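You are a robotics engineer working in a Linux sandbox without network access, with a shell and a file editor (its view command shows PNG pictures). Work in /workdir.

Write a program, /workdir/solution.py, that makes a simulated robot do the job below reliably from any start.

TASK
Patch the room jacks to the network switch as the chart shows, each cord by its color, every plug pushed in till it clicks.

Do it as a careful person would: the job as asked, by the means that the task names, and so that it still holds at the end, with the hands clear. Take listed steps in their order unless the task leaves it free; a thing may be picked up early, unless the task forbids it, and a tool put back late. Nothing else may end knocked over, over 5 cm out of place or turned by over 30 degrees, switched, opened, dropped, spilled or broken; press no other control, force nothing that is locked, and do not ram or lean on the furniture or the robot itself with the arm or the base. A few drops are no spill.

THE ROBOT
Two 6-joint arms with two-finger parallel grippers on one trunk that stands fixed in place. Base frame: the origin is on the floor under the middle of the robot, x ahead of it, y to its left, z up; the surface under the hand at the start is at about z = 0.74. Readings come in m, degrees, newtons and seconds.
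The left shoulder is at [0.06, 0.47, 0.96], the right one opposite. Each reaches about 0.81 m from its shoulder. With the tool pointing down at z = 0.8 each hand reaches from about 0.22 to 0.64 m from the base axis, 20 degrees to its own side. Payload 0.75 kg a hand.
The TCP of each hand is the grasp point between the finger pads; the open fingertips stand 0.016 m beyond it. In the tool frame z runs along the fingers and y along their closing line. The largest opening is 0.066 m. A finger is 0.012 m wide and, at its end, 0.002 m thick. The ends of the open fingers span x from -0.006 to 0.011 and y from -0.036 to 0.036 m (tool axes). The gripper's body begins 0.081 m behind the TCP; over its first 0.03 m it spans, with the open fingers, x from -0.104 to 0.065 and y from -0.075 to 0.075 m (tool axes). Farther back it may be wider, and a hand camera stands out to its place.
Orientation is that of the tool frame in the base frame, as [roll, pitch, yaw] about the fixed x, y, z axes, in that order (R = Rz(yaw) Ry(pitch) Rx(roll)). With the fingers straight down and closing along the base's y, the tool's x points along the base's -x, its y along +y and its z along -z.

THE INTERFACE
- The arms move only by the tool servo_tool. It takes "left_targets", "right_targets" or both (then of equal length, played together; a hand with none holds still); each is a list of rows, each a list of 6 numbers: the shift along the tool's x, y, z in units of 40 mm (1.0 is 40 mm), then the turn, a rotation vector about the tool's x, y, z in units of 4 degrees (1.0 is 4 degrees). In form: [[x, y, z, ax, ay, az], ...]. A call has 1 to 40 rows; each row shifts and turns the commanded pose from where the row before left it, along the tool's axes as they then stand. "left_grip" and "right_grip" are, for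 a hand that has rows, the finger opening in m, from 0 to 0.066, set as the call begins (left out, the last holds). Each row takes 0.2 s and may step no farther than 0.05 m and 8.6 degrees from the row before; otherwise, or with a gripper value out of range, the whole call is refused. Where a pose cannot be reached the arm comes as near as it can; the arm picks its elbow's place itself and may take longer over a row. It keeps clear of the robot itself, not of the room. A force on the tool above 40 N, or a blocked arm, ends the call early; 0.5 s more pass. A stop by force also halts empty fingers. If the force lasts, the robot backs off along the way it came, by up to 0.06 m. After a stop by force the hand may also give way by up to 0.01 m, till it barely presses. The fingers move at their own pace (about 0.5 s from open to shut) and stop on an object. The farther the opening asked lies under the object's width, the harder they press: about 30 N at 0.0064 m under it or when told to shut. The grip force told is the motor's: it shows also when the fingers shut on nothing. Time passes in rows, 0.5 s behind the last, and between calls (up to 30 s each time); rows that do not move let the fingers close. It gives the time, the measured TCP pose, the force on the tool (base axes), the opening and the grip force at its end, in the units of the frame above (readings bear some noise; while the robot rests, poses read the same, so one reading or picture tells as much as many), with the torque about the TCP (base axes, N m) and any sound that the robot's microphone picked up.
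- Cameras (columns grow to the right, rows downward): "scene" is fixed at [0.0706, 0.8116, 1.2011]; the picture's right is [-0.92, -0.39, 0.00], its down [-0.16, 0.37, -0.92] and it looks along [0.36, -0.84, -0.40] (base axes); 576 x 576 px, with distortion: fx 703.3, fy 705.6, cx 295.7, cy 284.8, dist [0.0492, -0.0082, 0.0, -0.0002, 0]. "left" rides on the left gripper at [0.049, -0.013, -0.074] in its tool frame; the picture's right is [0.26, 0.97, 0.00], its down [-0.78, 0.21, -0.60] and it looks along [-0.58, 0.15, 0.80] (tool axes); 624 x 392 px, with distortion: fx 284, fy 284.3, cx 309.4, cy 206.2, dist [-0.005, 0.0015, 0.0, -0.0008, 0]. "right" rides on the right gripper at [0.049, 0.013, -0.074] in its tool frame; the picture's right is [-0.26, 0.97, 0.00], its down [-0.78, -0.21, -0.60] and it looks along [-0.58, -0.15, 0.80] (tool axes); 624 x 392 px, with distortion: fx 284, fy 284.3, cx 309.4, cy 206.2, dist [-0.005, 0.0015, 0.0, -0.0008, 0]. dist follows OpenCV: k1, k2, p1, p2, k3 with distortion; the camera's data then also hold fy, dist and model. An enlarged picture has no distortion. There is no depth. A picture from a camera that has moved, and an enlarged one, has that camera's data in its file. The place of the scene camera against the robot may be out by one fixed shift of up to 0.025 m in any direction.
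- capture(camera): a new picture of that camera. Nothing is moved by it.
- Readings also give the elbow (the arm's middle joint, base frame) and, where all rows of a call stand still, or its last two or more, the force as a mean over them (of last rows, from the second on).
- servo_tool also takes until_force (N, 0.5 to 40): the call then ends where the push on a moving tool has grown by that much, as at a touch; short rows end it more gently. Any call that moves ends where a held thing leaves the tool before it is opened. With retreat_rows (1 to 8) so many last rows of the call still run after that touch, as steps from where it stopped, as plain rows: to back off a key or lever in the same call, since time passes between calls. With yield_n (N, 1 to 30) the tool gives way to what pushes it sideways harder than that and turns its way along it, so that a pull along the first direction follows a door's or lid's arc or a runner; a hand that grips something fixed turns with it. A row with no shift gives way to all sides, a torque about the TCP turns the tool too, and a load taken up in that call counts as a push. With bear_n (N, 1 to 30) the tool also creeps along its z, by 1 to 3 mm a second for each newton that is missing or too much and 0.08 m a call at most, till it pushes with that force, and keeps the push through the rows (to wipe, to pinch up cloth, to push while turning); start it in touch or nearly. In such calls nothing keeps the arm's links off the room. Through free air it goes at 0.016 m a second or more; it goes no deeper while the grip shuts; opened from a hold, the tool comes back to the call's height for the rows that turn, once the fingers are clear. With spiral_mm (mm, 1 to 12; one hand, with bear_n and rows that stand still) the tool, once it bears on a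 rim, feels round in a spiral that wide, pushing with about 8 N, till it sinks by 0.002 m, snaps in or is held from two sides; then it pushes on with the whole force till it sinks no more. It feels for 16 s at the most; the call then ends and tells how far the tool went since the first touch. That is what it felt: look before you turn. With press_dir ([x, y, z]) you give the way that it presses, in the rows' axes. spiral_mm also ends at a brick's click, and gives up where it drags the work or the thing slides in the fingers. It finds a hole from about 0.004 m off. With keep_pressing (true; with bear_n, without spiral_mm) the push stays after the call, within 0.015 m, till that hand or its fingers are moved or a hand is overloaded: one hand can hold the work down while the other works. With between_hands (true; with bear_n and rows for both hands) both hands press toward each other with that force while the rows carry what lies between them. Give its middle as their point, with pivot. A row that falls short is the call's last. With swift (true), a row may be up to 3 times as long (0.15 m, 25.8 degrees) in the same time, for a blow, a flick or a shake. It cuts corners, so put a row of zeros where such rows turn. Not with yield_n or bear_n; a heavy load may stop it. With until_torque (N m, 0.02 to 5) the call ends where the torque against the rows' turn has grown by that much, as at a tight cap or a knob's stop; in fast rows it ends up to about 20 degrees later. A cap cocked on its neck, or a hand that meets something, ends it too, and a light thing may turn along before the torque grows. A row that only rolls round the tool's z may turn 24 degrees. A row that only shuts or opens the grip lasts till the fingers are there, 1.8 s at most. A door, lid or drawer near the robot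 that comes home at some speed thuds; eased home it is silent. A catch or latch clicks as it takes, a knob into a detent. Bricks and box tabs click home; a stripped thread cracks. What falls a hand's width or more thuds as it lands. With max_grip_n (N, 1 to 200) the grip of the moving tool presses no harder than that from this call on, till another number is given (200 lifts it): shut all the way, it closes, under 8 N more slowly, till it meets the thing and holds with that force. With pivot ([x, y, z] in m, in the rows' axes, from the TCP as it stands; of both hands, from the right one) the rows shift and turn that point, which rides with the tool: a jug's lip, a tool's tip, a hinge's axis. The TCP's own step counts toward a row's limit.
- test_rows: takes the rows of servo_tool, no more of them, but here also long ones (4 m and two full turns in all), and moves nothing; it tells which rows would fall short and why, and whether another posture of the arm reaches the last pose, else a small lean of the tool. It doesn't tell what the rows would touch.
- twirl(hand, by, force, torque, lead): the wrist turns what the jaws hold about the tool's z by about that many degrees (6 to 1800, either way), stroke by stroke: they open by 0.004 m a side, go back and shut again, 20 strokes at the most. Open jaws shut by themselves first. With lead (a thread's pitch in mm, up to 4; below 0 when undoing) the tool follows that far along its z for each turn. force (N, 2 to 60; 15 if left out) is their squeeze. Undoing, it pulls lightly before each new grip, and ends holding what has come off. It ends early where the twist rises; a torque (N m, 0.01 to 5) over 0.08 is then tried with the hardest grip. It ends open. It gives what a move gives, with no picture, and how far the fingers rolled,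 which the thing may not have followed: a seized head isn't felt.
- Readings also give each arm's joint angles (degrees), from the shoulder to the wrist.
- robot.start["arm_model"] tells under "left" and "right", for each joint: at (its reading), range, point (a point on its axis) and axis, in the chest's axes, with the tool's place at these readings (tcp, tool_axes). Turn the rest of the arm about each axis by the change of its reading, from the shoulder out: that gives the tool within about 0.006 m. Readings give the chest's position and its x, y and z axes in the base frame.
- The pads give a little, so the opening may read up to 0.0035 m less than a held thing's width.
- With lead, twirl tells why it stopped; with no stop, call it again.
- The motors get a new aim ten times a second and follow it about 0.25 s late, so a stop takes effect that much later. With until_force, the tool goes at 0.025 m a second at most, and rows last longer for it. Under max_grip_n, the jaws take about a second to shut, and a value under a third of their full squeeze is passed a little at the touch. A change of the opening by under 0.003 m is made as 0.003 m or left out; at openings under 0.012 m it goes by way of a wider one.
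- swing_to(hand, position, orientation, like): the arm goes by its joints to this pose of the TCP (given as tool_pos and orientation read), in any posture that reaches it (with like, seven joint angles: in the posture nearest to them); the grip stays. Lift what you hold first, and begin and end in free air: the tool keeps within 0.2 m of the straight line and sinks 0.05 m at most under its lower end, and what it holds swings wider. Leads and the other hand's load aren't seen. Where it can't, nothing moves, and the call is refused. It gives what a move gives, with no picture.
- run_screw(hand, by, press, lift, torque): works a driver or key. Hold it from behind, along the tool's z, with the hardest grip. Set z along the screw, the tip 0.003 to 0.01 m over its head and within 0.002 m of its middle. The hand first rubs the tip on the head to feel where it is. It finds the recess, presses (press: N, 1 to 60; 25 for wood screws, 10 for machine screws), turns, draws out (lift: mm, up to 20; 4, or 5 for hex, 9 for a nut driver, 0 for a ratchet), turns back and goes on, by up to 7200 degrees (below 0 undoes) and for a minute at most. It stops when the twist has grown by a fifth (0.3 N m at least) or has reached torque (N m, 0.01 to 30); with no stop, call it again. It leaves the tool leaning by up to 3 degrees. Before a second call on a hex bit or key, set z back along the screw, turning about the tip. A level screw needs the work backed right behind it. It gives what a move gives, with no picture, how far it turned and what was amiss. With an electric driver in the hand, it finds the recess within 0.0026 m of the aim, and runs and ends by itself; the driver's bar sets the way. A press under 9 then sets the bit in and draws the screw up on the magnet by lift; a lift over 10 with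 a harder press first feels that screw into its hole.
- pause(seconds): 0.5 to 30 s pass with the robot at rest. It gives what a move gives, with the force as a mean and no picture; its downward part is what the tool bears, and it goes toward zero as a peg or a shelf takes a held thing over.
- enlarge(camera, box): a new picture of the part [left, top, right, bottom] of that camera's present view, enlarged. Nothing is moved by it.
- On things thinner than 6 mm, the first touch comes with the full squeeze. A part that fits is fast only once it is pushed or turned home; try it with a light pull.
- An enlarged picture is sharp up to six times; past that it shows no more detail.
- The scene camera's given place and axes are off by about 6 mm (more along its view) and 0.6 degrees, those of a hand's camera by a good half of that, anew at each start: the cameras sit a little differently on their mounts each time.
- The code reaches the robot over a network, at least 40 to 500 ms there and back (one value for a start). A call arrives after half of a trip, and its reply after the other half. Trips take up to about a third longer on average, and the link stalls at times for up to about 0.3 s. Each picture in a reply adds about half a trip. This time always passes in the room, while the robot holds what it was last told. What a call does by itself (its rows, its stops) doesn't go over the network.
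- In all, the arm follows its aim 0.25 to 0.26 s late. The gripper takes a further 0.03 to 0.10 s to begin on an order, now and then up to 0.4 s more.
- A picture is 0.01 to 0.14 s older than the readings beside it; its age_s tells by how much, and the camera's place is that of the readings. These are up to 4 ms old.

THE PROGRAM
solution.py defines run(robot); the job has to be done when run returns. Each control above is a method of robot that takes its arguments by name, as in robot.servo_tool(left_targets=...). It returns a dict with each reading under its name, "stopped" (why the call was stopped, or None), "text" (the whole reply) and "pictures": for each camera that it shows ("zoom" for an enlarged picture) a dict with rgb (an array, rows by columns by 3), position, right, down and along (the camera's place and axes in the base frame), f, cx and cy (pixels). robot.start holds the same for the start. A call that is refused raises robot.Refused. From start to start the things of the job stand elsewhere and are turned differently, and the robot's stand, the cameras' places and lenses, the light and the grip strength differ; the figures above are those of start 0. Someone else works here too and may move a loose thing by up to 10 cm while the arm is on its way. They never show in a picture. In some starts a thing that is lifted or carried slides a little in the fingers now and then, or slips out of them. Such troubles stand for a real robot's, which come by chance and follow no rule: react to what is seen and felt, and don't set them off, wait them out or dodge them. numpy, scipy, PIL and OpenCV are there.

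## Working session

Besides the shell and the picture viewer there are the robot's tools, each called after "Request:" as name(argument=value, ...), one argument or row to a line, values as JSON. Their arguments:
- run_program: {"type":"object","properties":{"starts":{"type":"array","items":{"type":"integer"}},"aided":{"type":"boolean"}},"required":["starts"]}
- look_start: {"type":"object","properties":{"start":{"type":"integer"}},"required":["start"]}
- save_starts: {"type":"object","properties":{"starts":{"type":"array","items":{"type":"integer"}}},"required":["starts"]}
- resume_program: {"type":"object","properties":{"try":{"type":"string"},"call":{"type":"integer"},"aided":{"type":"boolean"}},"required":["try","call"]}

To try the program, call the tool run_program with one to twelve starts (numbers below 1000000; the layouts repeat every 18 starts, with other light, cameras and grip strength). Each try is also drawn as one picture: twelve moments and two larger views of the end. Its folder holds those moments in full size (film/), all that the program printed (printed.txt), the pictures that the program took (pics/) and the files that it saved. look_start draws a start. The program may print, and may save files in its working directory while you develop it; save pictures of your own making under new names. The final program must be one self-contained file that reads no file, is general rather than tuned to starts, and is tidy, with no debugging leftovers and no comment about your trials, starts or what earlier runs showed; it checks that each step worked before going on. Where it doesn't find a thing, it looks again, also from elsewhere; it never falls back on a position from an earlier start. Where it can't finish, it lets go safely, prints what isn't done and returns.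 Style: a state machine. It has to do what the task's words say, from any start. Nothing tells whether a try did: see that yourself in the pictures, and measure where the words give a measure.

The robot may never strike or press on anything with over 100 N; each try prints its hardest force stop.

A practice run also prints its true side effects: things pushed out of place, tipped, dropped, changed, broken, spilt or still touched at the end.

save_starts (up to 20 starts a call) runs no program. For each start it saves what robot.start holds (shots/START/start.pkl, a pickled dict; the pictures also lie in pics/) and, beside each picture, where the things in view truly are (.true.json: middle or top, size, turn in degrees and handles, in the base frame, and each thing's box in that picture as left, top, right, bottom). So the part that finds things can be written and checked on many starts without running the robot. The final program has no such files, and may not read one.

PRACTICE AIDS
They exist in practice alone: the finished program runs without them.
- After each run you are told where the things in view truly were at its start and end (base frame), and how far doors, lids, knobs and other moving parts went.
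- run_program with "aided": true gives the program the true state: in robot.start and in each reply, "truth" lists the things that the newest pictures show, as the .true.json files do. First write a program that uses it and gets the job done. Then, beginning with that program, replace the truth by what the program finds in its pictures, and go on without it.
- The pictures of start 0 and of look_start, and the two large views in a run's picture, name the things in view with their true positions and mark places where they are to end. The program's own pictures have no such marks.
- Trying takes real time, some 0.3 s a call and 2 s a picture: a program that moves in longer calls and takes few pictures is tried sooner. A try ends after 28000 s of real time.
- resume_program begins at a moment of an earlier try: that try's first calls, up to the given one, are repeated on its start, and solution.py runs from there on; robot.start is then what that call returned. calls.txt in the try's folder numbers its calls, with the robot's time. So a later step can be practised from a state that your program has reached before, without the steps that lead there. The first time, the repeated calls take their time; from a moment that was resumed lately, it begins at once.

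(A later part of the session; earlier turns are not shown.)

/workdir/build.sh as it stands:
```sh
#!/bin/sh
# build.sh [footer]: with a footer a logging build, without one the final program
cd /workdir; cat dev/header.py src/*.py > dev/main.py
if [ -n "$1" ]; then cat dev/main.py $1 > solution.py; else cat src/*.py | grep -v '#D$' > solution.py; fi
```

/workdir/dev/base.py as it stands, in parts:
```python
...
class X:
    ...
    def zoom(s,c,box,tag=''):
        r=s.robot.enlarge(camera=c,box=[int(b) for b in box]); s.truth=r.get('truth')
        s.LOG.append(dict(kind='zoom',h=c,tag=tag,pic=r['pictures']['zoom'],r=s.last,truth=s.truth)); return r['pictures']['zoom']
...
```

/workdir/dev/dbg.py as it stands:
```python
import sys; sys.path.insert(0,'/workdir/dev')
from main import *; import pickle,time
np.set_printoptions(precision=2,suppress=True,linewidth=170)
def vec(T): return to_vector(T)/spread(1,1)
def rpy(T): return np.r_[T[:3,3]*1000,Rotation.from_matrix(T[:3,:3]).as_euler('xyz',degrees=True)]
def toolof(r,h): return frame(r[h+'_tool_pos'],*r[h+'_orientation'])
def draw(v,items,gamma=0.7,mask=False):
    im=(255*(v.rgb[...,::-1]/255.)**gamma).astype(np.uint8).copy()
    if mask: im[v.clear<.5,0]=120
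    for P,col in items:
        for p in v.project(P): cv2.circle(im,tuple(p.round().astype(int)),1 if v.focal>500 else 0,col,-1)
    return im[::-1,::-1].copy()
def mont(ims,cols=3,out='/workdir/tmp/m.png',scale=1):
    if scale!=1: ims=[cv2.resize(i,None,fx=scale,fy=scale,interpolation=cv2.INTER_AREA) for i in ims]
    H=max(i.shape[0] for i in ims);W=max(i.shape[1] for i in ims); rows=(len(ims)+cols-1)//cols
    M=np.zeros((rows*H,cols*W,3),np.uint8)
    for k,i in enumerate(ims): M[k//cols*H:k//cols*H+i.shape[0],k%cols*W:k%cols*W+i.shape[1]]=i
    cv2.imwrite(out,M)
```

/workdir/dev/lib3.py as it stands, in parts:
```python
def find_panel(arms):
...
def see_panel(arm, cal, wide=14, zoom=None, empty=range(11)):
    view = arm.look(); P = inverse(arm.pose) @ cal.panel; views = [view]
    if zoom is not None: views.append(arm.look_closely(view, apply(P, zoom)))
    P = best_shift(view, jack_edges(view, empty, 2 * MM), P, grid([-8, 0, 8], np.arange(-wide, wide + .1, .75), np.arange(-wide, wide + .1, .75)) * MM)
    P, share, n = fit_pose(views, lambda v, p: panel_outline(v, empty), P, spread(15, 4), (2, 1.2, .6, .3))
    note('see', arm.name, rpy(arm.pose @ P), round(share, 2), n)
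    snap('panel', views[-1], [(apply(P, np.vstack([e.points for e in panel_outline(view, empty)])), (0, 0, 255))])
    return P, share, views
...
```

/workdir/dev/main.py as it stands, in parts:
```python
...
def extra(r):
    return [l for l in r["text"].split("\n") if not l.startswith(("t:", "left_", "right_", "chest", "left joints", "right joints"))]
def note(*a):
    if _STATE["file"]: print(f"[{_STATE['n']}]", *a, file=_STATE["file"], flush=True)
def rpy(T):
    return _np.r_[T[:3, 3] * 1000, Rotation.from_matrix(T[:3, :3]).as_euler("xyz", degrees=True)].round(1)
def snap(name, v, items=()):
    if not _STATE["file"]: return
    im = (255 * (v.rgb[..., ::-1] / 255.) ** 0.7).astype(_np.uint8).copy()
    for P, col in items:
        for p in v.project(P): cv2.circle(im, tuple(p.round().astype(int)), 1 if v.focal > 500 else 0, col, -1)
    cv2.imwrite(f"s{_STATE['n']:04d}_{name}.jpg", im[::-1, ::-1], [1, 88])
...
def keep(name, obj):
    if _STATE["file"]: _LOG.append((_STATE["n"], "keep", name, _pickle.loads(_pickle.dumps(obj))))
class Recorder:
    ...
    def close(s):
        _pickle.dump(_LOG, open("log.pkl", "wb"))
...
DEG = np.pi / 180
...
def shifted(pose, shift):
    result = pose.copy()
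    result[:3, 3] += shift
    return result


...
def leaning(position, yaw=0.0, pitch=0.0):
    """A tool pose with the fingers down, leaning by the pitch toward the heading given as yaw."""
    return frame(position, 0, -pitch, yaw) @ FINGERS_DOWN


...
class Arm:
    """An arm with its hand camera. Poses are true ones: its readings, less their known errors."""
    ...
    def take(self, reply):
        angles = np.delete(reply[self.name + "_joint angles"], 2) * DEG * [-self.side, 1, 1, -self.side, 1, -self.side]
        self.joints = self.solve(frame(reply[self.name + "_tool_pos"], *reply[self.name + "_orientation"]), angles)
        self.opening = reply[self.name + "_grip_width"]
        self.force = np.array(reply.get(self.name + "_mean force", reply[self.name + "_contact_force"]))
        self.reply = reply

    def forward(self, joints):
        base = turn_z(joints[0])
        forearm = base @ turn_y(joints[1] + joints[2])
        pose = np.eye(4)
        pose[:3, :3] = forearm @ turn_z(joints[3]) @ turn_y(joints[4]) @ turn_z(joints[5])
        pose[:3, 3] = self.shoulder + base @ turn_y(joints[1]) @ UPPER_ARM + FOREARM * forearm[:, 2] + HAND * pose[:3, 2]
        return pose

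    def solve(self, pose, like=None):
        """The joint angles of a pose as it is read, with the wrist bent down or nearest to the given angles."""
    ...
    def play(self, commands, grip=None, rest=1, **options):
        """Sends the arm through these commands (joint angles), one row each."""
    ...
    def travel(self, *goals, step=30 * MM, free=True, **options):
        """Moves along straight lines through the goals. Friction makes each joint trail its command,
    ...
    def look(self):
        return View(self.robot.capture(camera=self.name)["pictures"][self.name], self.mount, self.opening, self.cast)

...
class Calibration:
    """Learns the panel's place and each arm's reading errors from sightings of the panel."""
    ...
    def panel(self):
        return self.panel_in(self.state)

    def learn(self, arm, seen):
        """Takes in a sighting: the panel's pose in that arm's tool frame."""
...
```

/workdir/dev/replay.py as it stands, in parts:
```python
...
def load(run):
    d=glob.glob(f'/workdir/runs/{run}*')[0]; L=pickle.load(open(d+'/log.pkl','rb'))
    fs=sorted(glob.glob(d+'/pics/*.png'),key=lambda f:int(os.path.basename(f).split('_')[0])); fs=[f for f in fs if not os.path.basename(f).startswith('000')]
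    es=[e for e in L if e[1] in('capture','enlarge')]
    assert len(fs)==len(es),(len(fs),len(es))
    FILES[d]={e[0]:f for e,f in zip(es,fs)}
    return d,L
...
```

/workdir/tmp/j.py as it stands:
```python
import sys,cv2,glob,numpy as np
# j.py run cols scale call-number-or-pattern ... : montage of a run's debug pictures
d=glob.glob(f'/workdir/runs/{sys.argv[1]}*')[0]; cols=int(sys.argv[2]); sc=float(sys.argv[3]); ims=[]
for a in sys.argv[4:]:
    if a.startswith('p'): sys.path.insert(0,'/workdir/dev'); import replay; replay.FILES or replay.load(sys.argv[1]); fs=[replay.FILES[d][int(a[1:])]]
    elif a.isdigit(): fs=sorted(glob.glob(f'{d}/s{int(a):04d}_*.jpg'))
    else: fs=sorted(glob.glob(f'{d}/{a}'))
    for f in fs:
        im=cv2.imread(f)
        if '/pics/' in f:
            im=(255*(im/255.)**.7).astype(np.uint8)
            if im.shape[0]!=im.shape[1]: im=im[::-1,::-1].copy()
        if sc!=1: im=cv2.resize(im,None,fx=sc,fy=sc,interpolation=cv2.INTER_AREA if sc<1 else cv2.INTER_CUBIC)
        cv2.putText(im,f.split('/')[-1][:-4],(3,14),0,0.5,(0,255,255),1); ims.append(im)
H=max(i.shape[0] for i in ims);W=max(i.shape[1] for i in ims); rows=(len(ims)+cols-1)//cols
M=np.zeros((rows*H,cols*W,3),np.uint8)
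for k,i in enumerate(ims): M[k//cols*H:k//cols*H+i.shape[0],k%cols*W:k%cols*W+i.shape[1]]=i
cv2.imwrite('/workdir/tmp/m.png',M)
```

View /workdir/runs/013_start0/film.png

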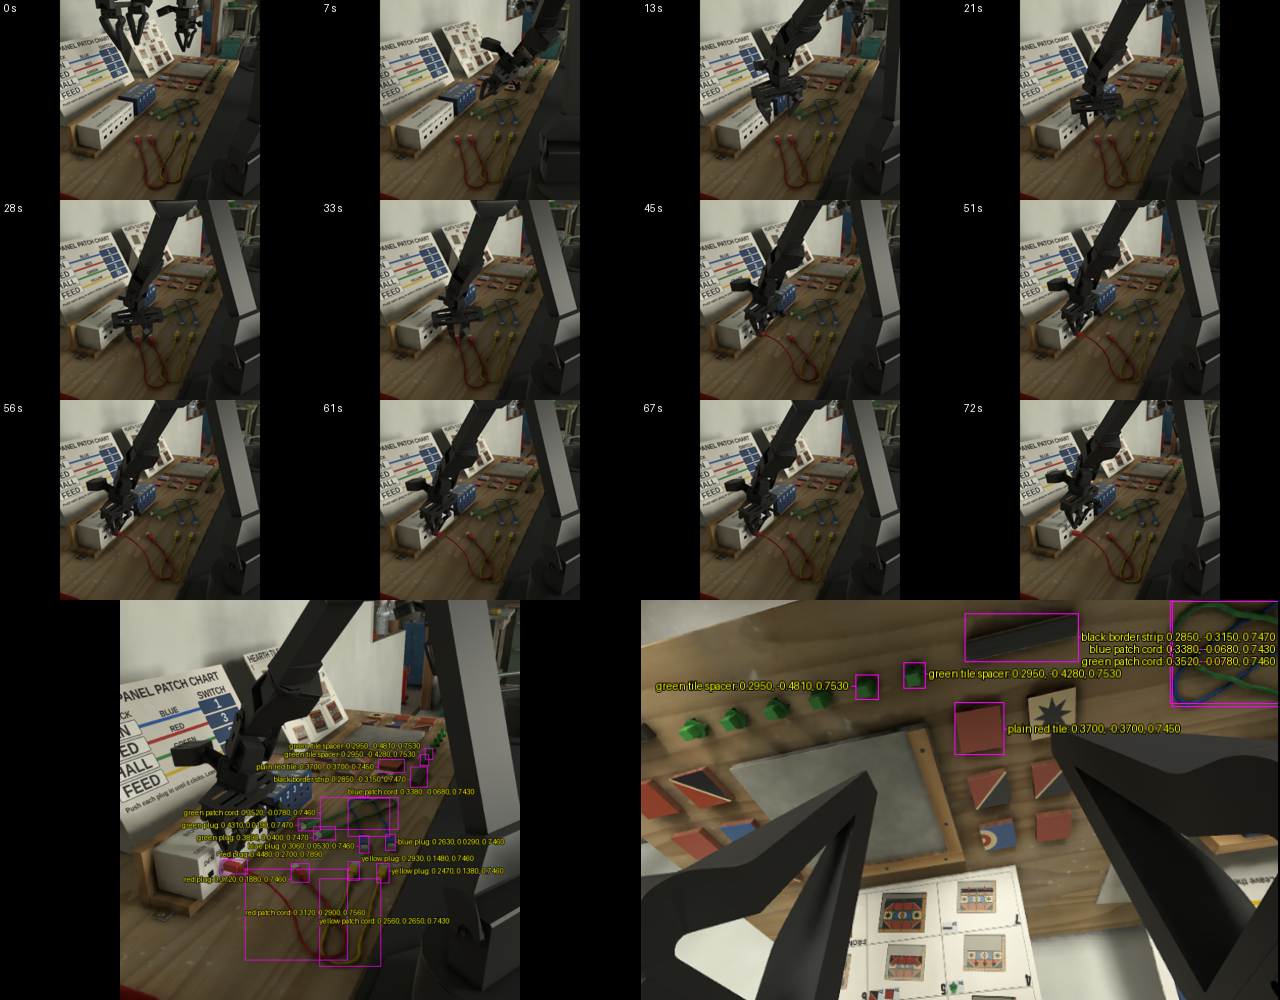

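```bash
cd /workdir && cat > solution.py <<'E'
import numpy as np
def run(robot):
    def show(tag, r):
        t=[(t['centre'],t['yaw'],t['tilt']) for t in (robot.capture(camera='left').get('truth') or []) if t['name']=='red plug'][-1:]
        print(tag, r['left_tool_pos'], r['left_orientation'], r['left_contact_force'], r['left_torque'], t, [l for l in r["text"].split("\n") if not l.startswith(("t:", "left_", "right_", "chest", "left joints", "right joints"))])
    d=[-0.951,0,0.309]
    robot.enlarge(camera='scene', box=[0,200,300,400])
    for n in (10,15,20,25,30):
        show(n, robot.servo_tool(left_targets=[[0]*6]*10, bear_n=n, press_dir=d))
    robot.enlarge(camera='left', box=[170,100,450,280])
E
ls runs/013_start0/pics | sed -n 20,34p
```

```text
014_zoom.png
017_left.json
017_left.png
018_zoom.json
018_zoom.png
022_left.json
022_left.png
023_zoom.json
023_zoom.png
029_left.json
029_left.png
030_zoom.json
030_zoom.png
033_left.json
033_left.png
```

Request:
resume_program(
  try="013_start0",
  call=54,
  aided=true,
)

```text
start 0: the program ran to its end; ended at 66 s after 12 calls; force stops 3, the hardest at 40 N; side effects: patch red b is still touched; picture: runs/014_start0/film.png
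truly, at the start (base frame, m): blue patch cord middle [0.338, -0.068, 0.743]; blue plug middle [0.263, 0.029, 0.746], turned 21.0 degrees; blue plug middle [0.306, 0.053, 0.746], turned 24.0 degrees; red patch cord middle [0.307, 0.31, 0.744]; red plug middle [0.361, 0.202, 0.746], turned -141.0 degrees; red plug middle [0.399, 0.222, 0.746], turned -143.0 degrees; green patch cord middle [0.352, -0.078, 0.746]; green plug middle [0.389, 0.04, 0.747], turned -29.0 degrees; green plug middle [0.431, 0.019, 0.747], turned -29.0 degrees; yellow patch cord middle [0.256, 0.265, 0.743]; yellow plug middle [0.247, 0.138, 0.746], turned -176.0 degrees; yellow plug middle [0.293, 0.148, 0.746], turned -170.0 degrees; beige star tile middle [0.37, -0.285, 0.745], turned -89.0 degrees; black and red corner tile middle [0.46, -0.285, 0.745], turned -88.0 degrees; black border strip middle [0.285, -0.315, 0.747], turned -90.0 degrees; plain red tile middle [0.55, -0.285, 0.745], turned -2.0 degrees
truly, at the end (base frame, m): blue patch cord middle [0.338, -0.068, 0.743]; blue plug middle [0.263, 0.029, 0.746], turned 21.0 degrees; blue plug middle [0.306, 0.053, 0.746], turned 24.0 degrees; red patch cord middle [0.313, 0.29, 0.755]; red plug middle [0.372, 0.187, 0.746], turned -128.0 degrees; red plug middle [0.449, 0.27, 0.789], turned -90.0 degrees; green patch cord middle [0.352, -0.078, 0.746]; green plug middle [0.389, 0.04, 0.747], turned -29.0 degrees; green plug middle [0.431, 0.019, 0.747], turned -29.0 degrees; yellow patch cord middle [0.256, 0.265, 0.743]; yellow plug middle [0.247, 0.138, 0.746], turned -176.0 degrees; yellow plug middle [0.293, 0.148, 0.746], turned -170.0 degrees; green tile spacer middle [0.295, -0.428, 0.753], turned -90.0 degrees; black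 border strip middle [0.285, -0.315, 0.747], turned -90.0 degrees; green tile spacer middle [0.295, -0.481, 0.753], turned -90.0 degrees; plain red tile middle [0.37, -0.37, 0.745], turned -3.0 degrees
10 [0.4484, 0.266, 0.8043] [-179.3, 17.8, -176.8] [-22.9, 8.8, 9.7] [-0.25, -0.24, -0.13] [([0.447, 0.27, 0.789], -90.0, 92)] []
15 [0.4494, 0.2661, 0.804] [-179.4, 17.7, -176.9] [-30.2, 11.6, 12.8] [-0.28, -0.15, -0.1] [([0.448, 0.27, 0.789], -90.0, 92)] []
20 [0.4494, 0.266, 0.8039] [-179.6, 17.4, -177.0] [-4.9, 1.2, 4.4] [-0.09, -0.22, -0.15] [([0.448, 0.27, 0.789], -90.0, 93)] ['stops so far: 1, the hardest at 40 N', 'stopped in row 3 (left hand): the force on the tool passed its limit at 40 N (the readings are from after the stop); the commanded pose is now the measured one']
25 [0.4507, 0.2659, 0.8037] [179.9, 15.7, -177.1] [3.4, -3.3, 6.6] [0.07, 0.22, 0.05] [([0.449, 0.27, 0.789], -90.0, 93)] ['stops so far: 2, the hardest at 40 N', 'stopped in row 4 (left hand): the force on the tool passed its limit at 40 N (the readings are from after the stop); the commanded pose is now the measured one']
30 [0.4522, 0.266, 0.8031] [179.3, 14.4, -177.1] [8.8, -5.8, 4.8] [0.1, 0.46, 0.1] [([0.449, 0.27, 0.789], -90.0, 93)] ['stops so far: 3, the hardest at 40 N', 'stopped in row 4 (left hand): the force on the tool passed its limit at 40 N (the readings are from after the stop); the commanded pose is now the measured one']
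```

```bash
cd /workdir && ls runs/014_start0/pics runs/014_start0/film && python3 - <<'E'
import cv2,glob,numpy as np
fs=sorted(glob.glob('runs/014_start0/pics/*zoom.png'))
ims=[cv2.imread(f) for f in fs]
ims[1]=ims[1][::-1,::-1]
# empty jack interior
g=sorted(glob.glob('runs/013_start0/pics/*zoom.png'))
ims.append(cv2.imread(g[-1])[::-1,::-1]); ims.append(cv2.imread(g[7])[::-1,::-1])
out=[]
for k,im in enumerate(ims):
    im=(255*(im/255.)**(.7 if k<2 else .35)).astype(np.uint8); c=np.zeros((400,624,3),np.uint8); c[:min(400,im.shape[0]),:im.shape[1]]=im[:400]; out.append(c)
cv2.imwrite('tmp/m.png',np.vstack([np.hstack(out[:2]),np.hstack(out[2:])]))
E
```

```text
runs/014_start0/film:
00_0s.png
01_7s.png
02_13s.png
03_21s.png
04_28s.png
05_33s.png
06_40s.png
07_45s.png
08_51s.png
09_57s.png
10_64s.png
11_66s.png

runs/014_start0/pics:
064_zoom.json
064_zoom.png
067_left.json
067_left.png
069_left.json
069_left.png
071_left.json
071_left.png
074_left.json
074_left.png
076_left.json
076_left.png
077_zoom.json
077_zoom.png
```

View /workdir/tmp/m.png

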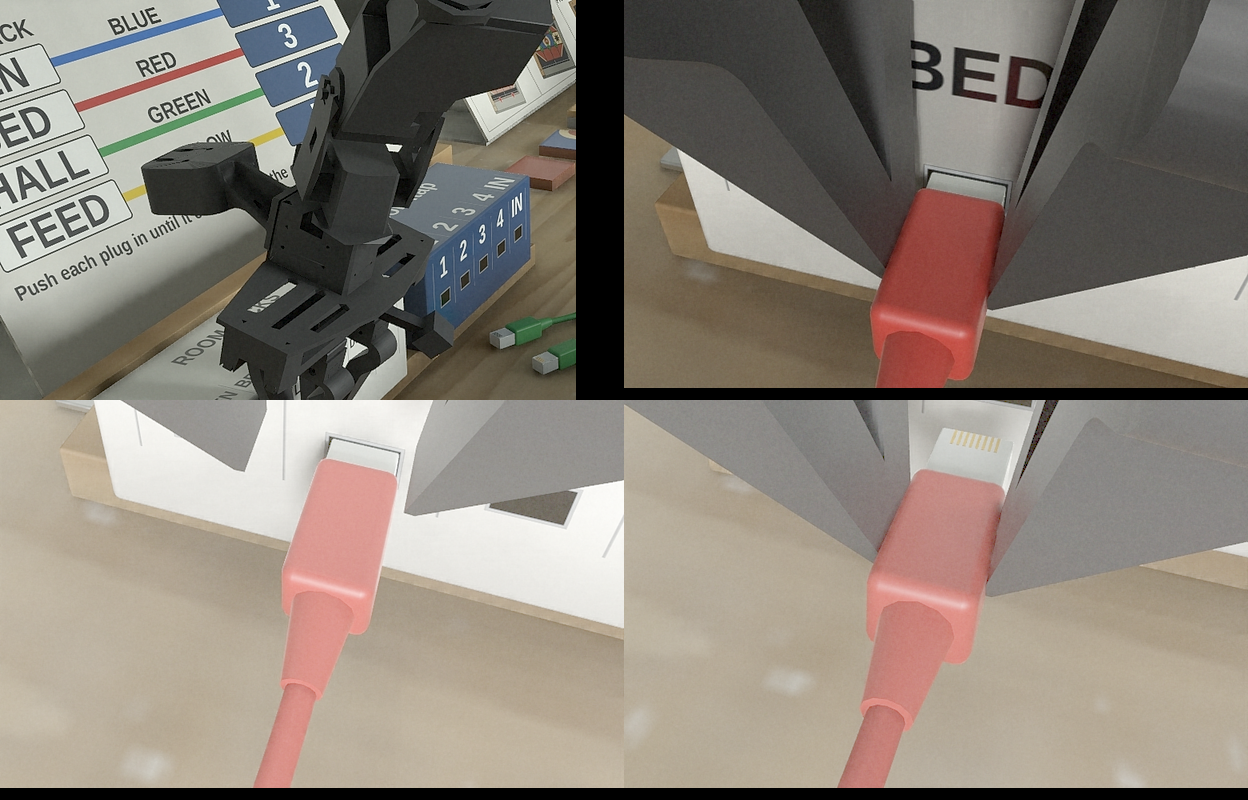

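```bash
cd /workdir && cat dev/replay.py && cat > tmp/k.py <<'E'
import sys,re,pickle,glob; sys.path.insert(0,'dev')
from main import *
import replay
def jac(arm,q):
    T=arm.forward(q); J=np.zeros((6,6))
    for i in range(6):
        d=np.zeros(6); d[i]=1e-6; U=arm.forward(q+d)
        J[:3,i]=(U-T)[:3,3]/1e-6; J[3:,i]=Rotation.from_matrix(U[:3,:3]@T[:3,:3].T).as_rotvec()/1e-6
    return J
X=[];Y=[]
for run in ('012','013'):
    d=glob.glob(f'runs/{run}*')[0]
    L={n:q for n,name,k,q in pickle.load(open(d+'/log.pkl','rb')) if name!='keep'}
    arm=Arm.__new__(Arm); arm.name='left'; arm.side=1; arm.shoulder=np.array([.06,.47,.96]); arm.errors=np.zeros(12)
    st=L[0]; arm.shoulder=np.add(st["chest position"], st["arm_model"]['left']["point"][1]).round(2)
    for l in open(d+'/log.txt'):
        m=re.match(r'\[(\d+)\]\s+travel left.*lag \[(.*)\]',l)
        if not m: continue
        n=int(m[1]); lag=np.array(m[2].split(),float); r=L[n]
        if r['stopped']: continue
        arm.take(r); tau=jac(arm,arm.joints).T@np.r_[r['left_contact_force'],r['left_torque']]
        X.append(lag);Y.append(-tau)
        if run=='013' and n>40: print(n,lag,-tau)
X=np.array(X);Y=np.array(Y)
for i in range(6):
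    A=np.c_[X[:,i],np.ones(len(X))]; c=np.linalg.lstsq(A,Y[:,i],rcond=None)[0]; print(i,'K Nm/deg',c[0].round(3),'Nm/rad',(c[0]/DEG).round(0),'off',c[1].round(2),'res',(Y[:,i]-A@c).std().round(3),'range',Y[:,i].min().round(2),Y[:,i].max().round(2))
E
python3 tmp/k.py
```

```text
import sys; sys.path.insert(0,'/workdir/dev')
from dbg import *
import main, glob, json, os
FILES={}
def load(run):
    d=glob.glob(f'/workdir/runs/{run}*')[0]; L=pickle.load(open(d+'/log.pkl','rb'))
    fs=sorted(glob.glob(d+'/pics/*.png'),key=lambda f:int(os.path.basename(f).split('_')[0])); fs=[f for f in fs if not os.path.basename(f).startswith('000')]
    es=[e for e in L if e[1] in('capture','enlarge')]
    assert len(fs)==len(es),(len(fs),len(es))
    FILES[d]={e[0]:f for e,f in zip(es,fs)}
    return d,L
def pic(d,e,cam=None):
    n,_,_,r=e; cam=cam or list(r['pictures'])[0]; p=dict(r['pictures'][cam]); p['rgb']=cv2.imread(FILES[d][n] if n else f'{d}/pics/000_{cam}.png')[...,::-1].copy(); return p
def call(L,n): return next(e for e in L if e[0]==n and e[1]!='keep')
class Fake:
    def __init__(s,d,L):
        s.start=dict(L[0][3]); s.start['pictures']={c:pic(d,L[0],c) for c in ('left','right')}
41 [ 0.12  0.67 -0.39  0.02  0.   -0.26] [ 0.16 -0.78 -4.57  0.4  -1.91  0.01]
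44 [ 0.12  0.68 -0.33  0.2  -0.19 -0.23] [-0.2  -0.59 -4.19  0.37 -1.82  0.06]
45 [ 0.14  0.7  -0.41  0.03 -0.51  0.02] [-0.32 -0.2  -3.99  0.18 -2.31 -0.03]
46 [ 0.14  0.7  -0.54 -0.14  0.21  0.09] [-0.15 -0.87 -4.74  0.25 -2.07 -0.06]
47 [ 0.22  0.69 -0.59 -0.09  0.16  0.24] [ 0.42 -0.49 -4.99  0.37 -2.24 -0.07]
48 [ 0.36  0.7  -0.49  0.15 -0.32  0.14] [ 0.52 -0.12 -5.42  0.45 -2.57 -0.04]
51 [ 0.47  0.83 -0.72  0.25 -0.76  0.35] [ 0.27 -0.3  -6.69  0.63 -3.24  0.04]
54 [ 0.49  0.8  -0.66  0.25 -0.89  0.59] [ 0.24 -0.96 -7.86  0.61 -3.74 -0.03]
57 [ 0.65  0.94 -0.88 -0.22 -1.01  0.96] [ 0.58  0.16 -8.52  0.76 -4.31 -0.01]
60 [ 0.77  0.96 -0.91 -0.09 -1.23  0.96] [ 0.82  1.01 -9.6   0.92 -5.07  0.02]
63 [ 0.87  1.11 -1.13  0.05 -1.37  0.86] [ 1.01  1.12 -9.98  0.96 -5.32  0.  ]
80 [-0.15 -1.72  0.32 -0.24  0.34  0.34] [ 0.2  -1.3   3.58 -0.27  2.69 -0.05]
0 K Nm/deg 0.49 Nm/rad 28.0 off 0.03 res 0.308 range -0.53 1.01
1 K Nm/deg 0.627 Nm/rad 36.0 off -0.46 res 1.106 range -4.68 3.02
2 K Nm/deg 7.078 Nm/rad 406.0 off -1.44 res 1.306 range -9.98 4.78
3 K Nm/deg 0.07 Nm/rad 4.0 off 0.21 res 0.285 range -0.7 0.96
4 K Nm/deg 0.196 Nm/rad 11.0 off -1.36 res 1.793 range -5.32 2.82
5 K Nm/deg -0.036 Nm/rad -2.0 off -0.0 res 0.042 range -0.1 0.09
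```

```bash
cd /workdir && cat > dev/e7.py <<'E'
STIFF = np.array([91, 400, 500, 60, 118, 30.])
def jac(arm,q):
    T=arm.forward(q); J=np.zeros((6,6))
    for i in range(6):
        d=np.zeros(6); d[i]=1e-6; U=arm.forward(q+d)
        J[:3,i]=(U-T)[:3,3]/1e-6; J[3:,i]=Rotation.from_matrix(U[:3,:3]@T[:3,:3].T).as_rotvec()/1e-6
    return J
def run(robot):
    arm=Arm.__new__(Arm); arm.robot=robot; arm.name='left'; arm.side=1; arm.shoulder=np.array([.06,.47,.96]); arm.errors=np.zeros(12)
    arm.take(robot.start); arm.command=arm.joints+np.array([0.14,0.7,-0.54,-0.14,0.21,0.09])*DEG
    def show(tag):
        r=arm.reply
        t=[(t['centre'],t['yaw'],t['tilt']) for t in (robot.capture(camera='left').get('truth') or []) if t['name']=='red plug'][-1:]
        print(tag, r['left_tool_pos'], r['left_orientation'], arm.force, r['left_torque'], (arm.command-arm.joints)/DEG, t, extra(r))
    lead=np.array([0.14,0.7,-0.45,0,0,0])*DEG
    d=np.array([1,.03,0]); q0=arm.joints.copy(); T0=arm.forward(q0)
    for F in (3,6,9,12,15,18,21,24,27,27):
        J=jac(arm,arm.joints)
        s=(arm.forward(arm.joints)-T0)[:3,3]@d
        q=arm.solve(shifted(T0,d*(s+.001)),q0)
        arm.play([q+lead+J[:3].T@(F*d)/STIFF],rest=3); show(F)
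        if arm.reply['stopped']: break
    robot.enlarge(camera='left', box=[170,100,450,280])
E
./build.sh dev/e7.py
```

```text
(no output)
```

Request:
resume_program(
  try="013_start0",
  call=46,
  aided=true,
)

```text
start 0: the program ran to its end; ended at 63 s after 17 calls; force stops 1, the hardest at 40 N; side effects: patch red b is still touched; picture: runs/015_start0/film.png
truly, at the start (base frame, m): blue patch cord middle [0.338, -0.068, 0.743]; blue plug middle [0.263, 0.029, 0.746], turned 21.0 degrees; blue plug middle [0.306, 0.053, 0.746], turned 24.0 degrees; red patch cord middle [0.307, 0.31, 0.744]; red plug middle [0.361, 0.202, 0.746], turned -141.0 degrees; red plug middle [0.399, 0.222, 0.746], turned -143.0 degrees; green patch cord middle [0.352, -0.078, 0.746]; green plug middle [0.389, 0.04, 0.747], turned -29.0 degrees; green plug middle [0.431, 0.019, 0.747], turned -29.0 degrees; yellow patch cord middle [0.256, 0.265, 0.743]; yellow plug middle [0.247, 0.138, 0.746], turned -176.0 degrees; yellow plug middle [0.293, 0.148, 0.746], turned -170.0 degrees; beige star tile middle [0.37, -0.285, 0.745], turned -89.0 degrees; black and red corner tile middle [0.46, -0.285, 0.745], turned -88.0 degrees; black border strip middle [0.285, -0.315, 0.747], turned -90.0 degrees; plain red tile middle [0.55, -0.285, 0.745], turned -2.0 degrees
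truly, at the end (base frame, m): blue patch cord middle [0.338, -0.068, 0.743]; blue plug middle [0.263, 0.029, 0.746], turned 21.0 degrees; blue plug middle [0.306, 0.053, 0.746], turned 24.0 degrees; red patch cord middle [0.316, 0.289, 0.757]; red plug middle [0.374, 0.185, 0.746], turned -129.0 degrees; red plug middle [0.453, 0.27, 0.79], turned -90.0 degrees; green patch cord middle [0.352, -0.078, 0.746]; green plug middle [0.389, 0.04, 0.747], turned -29.0 degrees; green plug middle [0.431, 0.019, 0.747], turned -29.0 degrees; yellow patch cord middle [0.256, 0.265, 0.743]; yellow plug middle [0.247, 0.138, 0.746], turned -176.0 degrees; yellow plug middle [0.293, 0.148, 0.746], turned -170.0 degrees; green tile spacer middle [0.295, -0.428, 0.753], turned -90.0 degrees; black border strip middle [0.285, -0.315, 0.747], turned -90.0 degrees; green tile spacer middle [0.295, -0.481, 0.753], turned -90.0 degrees; plain red tile middle [0.37, -0.37, 0.745], turned -3.0 degrees
3 [0.4435, 0.2665, 0.805] [-178.8, 18.6, -176.7] [-9.44  2.09  5.3 ] [0.14, 0.32, 0.09] [ 0.58  0.64 -0.49 -0.09 -0.12  0.56] [([0.443, 0.27, 0.79], -90.0, 91)] []
6 [0.4465, 0.2666, 0.8049] [-178.8, 18.6, -176.9] [-16.66   5.31   3.43] [-0.18, -0.17, -0.15] [ 0.86  0.46 -0.39  0.31 -0.29  0.06] [([0.446, 0.27, 0.79], -90.0, 91)] []
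9 [0.4484, 0.2668, 0.8049] [-178.7, 18.4, -177.0] [-21.11   4.51   3.5 ] [-0.22, -0.15, -0.24] [ 1.22  0.53 -0.68  1.   -0.45 -0.48] [([0.448, 0.27, 0.79], -90.0, 91)] []
12 [0.4499, 0.2667, 0.8052] [-178.6, 18.3, -176.8] [-26.24   3.99   6.52] [-0.07, 0.0, -0.13] [ 1.64  0.53 -0.8   1.42 -0.73 -0.49] [([0.449, 0.27, 0.79], -90.0, 91)] []
15 [0.4528, 0.2669, 0.8049] [-178.6, 18.6, -176.8] [-25.56   1.69   6.3 ] [0.15, 0.56, 0.12] [ 2.    0.35 -0.86  1.13 -0.65 -0.1 ] [([0.452, 0.27, 0.79], -90.0, 91)] ['heard: snap']
18 [0.4545, 0.267, 0.8049] [-178.7, 18.4, -176.8] [-33.32   2.45   5.5 ] [-0.26, 0.01, -0.27] [ 2.48  0.36 -1.04  1.48 -1.06 -0.15] [([0.453, 0.27, 0.79], -90.0, 91)] []
21 [0.4547, 0.2671, 0.8049] [-178.6, 18.3, -176.7] [-38.01   0.67   7.25] [-0.2, 0.09, -0.24] [ 2.94  0.48 -1.44  1.84 -1.17 -0.11] [([0.453, 0.27, 0.79], -90.0, 90)] []
24 [0.4546, 0.2667, 0.8051] [-178.5, 18.1, -176.8] [-38.16  -0.42   9.28] [-0.17, -0.38, -0.07] [ 0.   -0.4   0.15  0.   -0.1   0.  ] [([0.453, 0.27, 0.79], -90.0, 90)] ['stops so far: 1, the hardest at 40 N', 'stopped in row 3 (left hand): the force on the tool passed its limit at 40 N (the readings are from after the stop); the commanded pose is now the measured one']
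```

```bash
cd /workdir && python3 tmp/j.py 013 2 1 3 5 9 s0012_scan.jpg; python3 - <<'E'
import pickle,json,glob
for s in range(18):
    st=pickle.load(open(f'/workdir/shots/{s}/start.pkl','rb'))
    print(s, st['left_tool_pos'], st['right_tool_pos'], [ (t['name'],t.get('centre'),t.get('size'),t.get('yaw'),t.get('tilt')) for f in glob.glob(f'/workdir/shots/{s}/pics/*scene*.true.json') for t in (lambda j: j if isinstance(j,list) else j.get('things',[]))(json.load(open(f))) if 'chart' in t['name'] or 'panel' in t['name']])
E
```

```text
0 [0.3665, 0.3031, 1.08] [0.3444, -0.0816, 0.997] []
1 [0.3237, 0.2659, 1.1167] [0.3506, -0.0465, 0.9971] []
2 [0.3157, 0.1613, 1.0728] [0.3715, -0.1925, 0.9983] []
3 [0.4588, 0.3803, 1.0341] [0.2869, -0.044, 1.0677] []
4 [0.33, 0.129, 1.0546] [0.3262, -0.1373, 0.9979] []
5 [0.334, 0.1192, 1.0524] [0.375, -0.1847, 0.9984] []
6 [0.3828, 0.3454, 1.0542] [0.2873, -0.0394, 1.0645] []
7 [0.2846, 0.3638, 1.0452] [0.2902, 0.0061, 1.05] []
8 [0.3356, 0.1136, 0.9988] [0.3174, -0.1563, 1.0445] []
9 [0.4233, 0.394, 1.0895] [0.3512, -0.0412, 0.9967] []
10 [0.3382, 0.246, 1.0679] [0.3532, -0.0192, 0.9954] []
11 [0.377, 0.3178, 1.0925] [0.3528, -0.0254, 0.9962] []
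12 [0.3445, 0.4023, 1.048] [0.2886, 0.0234, 0.9953] []
13 [0.3475, 0.0663, 0.9972] [0.3623, -0.2091, 1.0594] []
14 [0.3126, 0.1677, 1.0974] [0.324, -0.1428, 1.0536] []
15 [0.3176, 0.1576, 1.078] [0.2659, -0.1159, 1.088] []
16 [0.3404, 0.0957, 1.0251] [0.3437, -0.2389, 1.1002] []
17 [0.4272, 0.3694, 1.039] [0.2896, 0.0044, 1.0356] []
```

View /workdir/tmp/m.png

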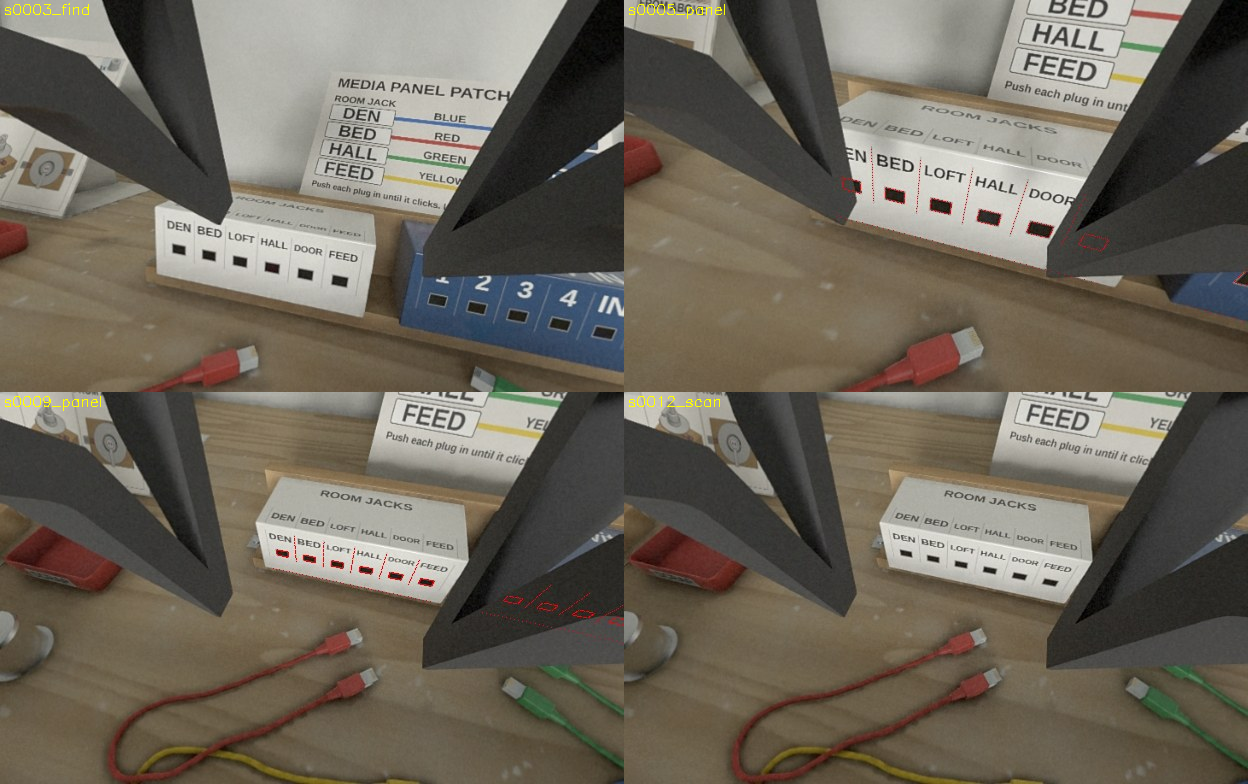

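```bash
cd /workdir && cat > dev/e8.py <<'E'
def run(robot):
    robot = Recorder(robot)
    try:
        arms = L, R = [Arm(robot, n) for n in ('left', 'right')]
        R.travel(leaning((0.28, -0.38, 1.0)))
        arm, seen = find_panel(arms)
        cal = Calibration(arms, arm.pose @ seen); cal.learn(arm, seen)
        for A in arms:
            s = A.side
            def own(y): return s * max(s * (cal.panel[1, 3] + y), 0.03) - cal.panel[1, 3]
            for p, yaw, pitch in (((-0.09, own(0.08 * s), 0.07), 0, 20), ((-0.12, own(0.15 * s), 0.08), -30 * s, 10)):
                A.travel(cal.panel @ leaning(p, yaw, pitch), rest=2); P, sh, _ = see_panel(A, cal, 14 if A is L else 20)
                if sh > .6: cal.learn(A, P)
            for x, y in ((-0.14, 0.08 * s), (-0.22, 0.04 * s)):
                A.travel(cal.panel @ leaning((x, own(y), 0.17), 0, 0), rest=2); v = A.look(); snap('scan', v); keep('scan', (A.name, A.pose, A.mount, A.cast, cal.panel))
            y = own(-0.03)
            A.travel(cal.panel @ leaning((-0.12, y, 0.12), np.arctan2(-0.04 - y, 0.42) / DEG - 5 * s, 40), rest=2); v = A.look(); snap('chart', v); keep('chart', (A.name, A.pose, A.mount, A.cast, cal.panel))
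            robot.enlarge(camera=A.name, box=[150, 190, 470, 392])
            A.travel(leaning((0.28, 0.38 * s, 1.0)))
        keep('panel', cal.panel); note('PANEL', rpy(cal.panel))
    finally: robot.close()
E
cat dev/lib3.py dev/e8.py > tmp/f.py; ./build.sh tmp/f.py
```

```text
(no output)
```

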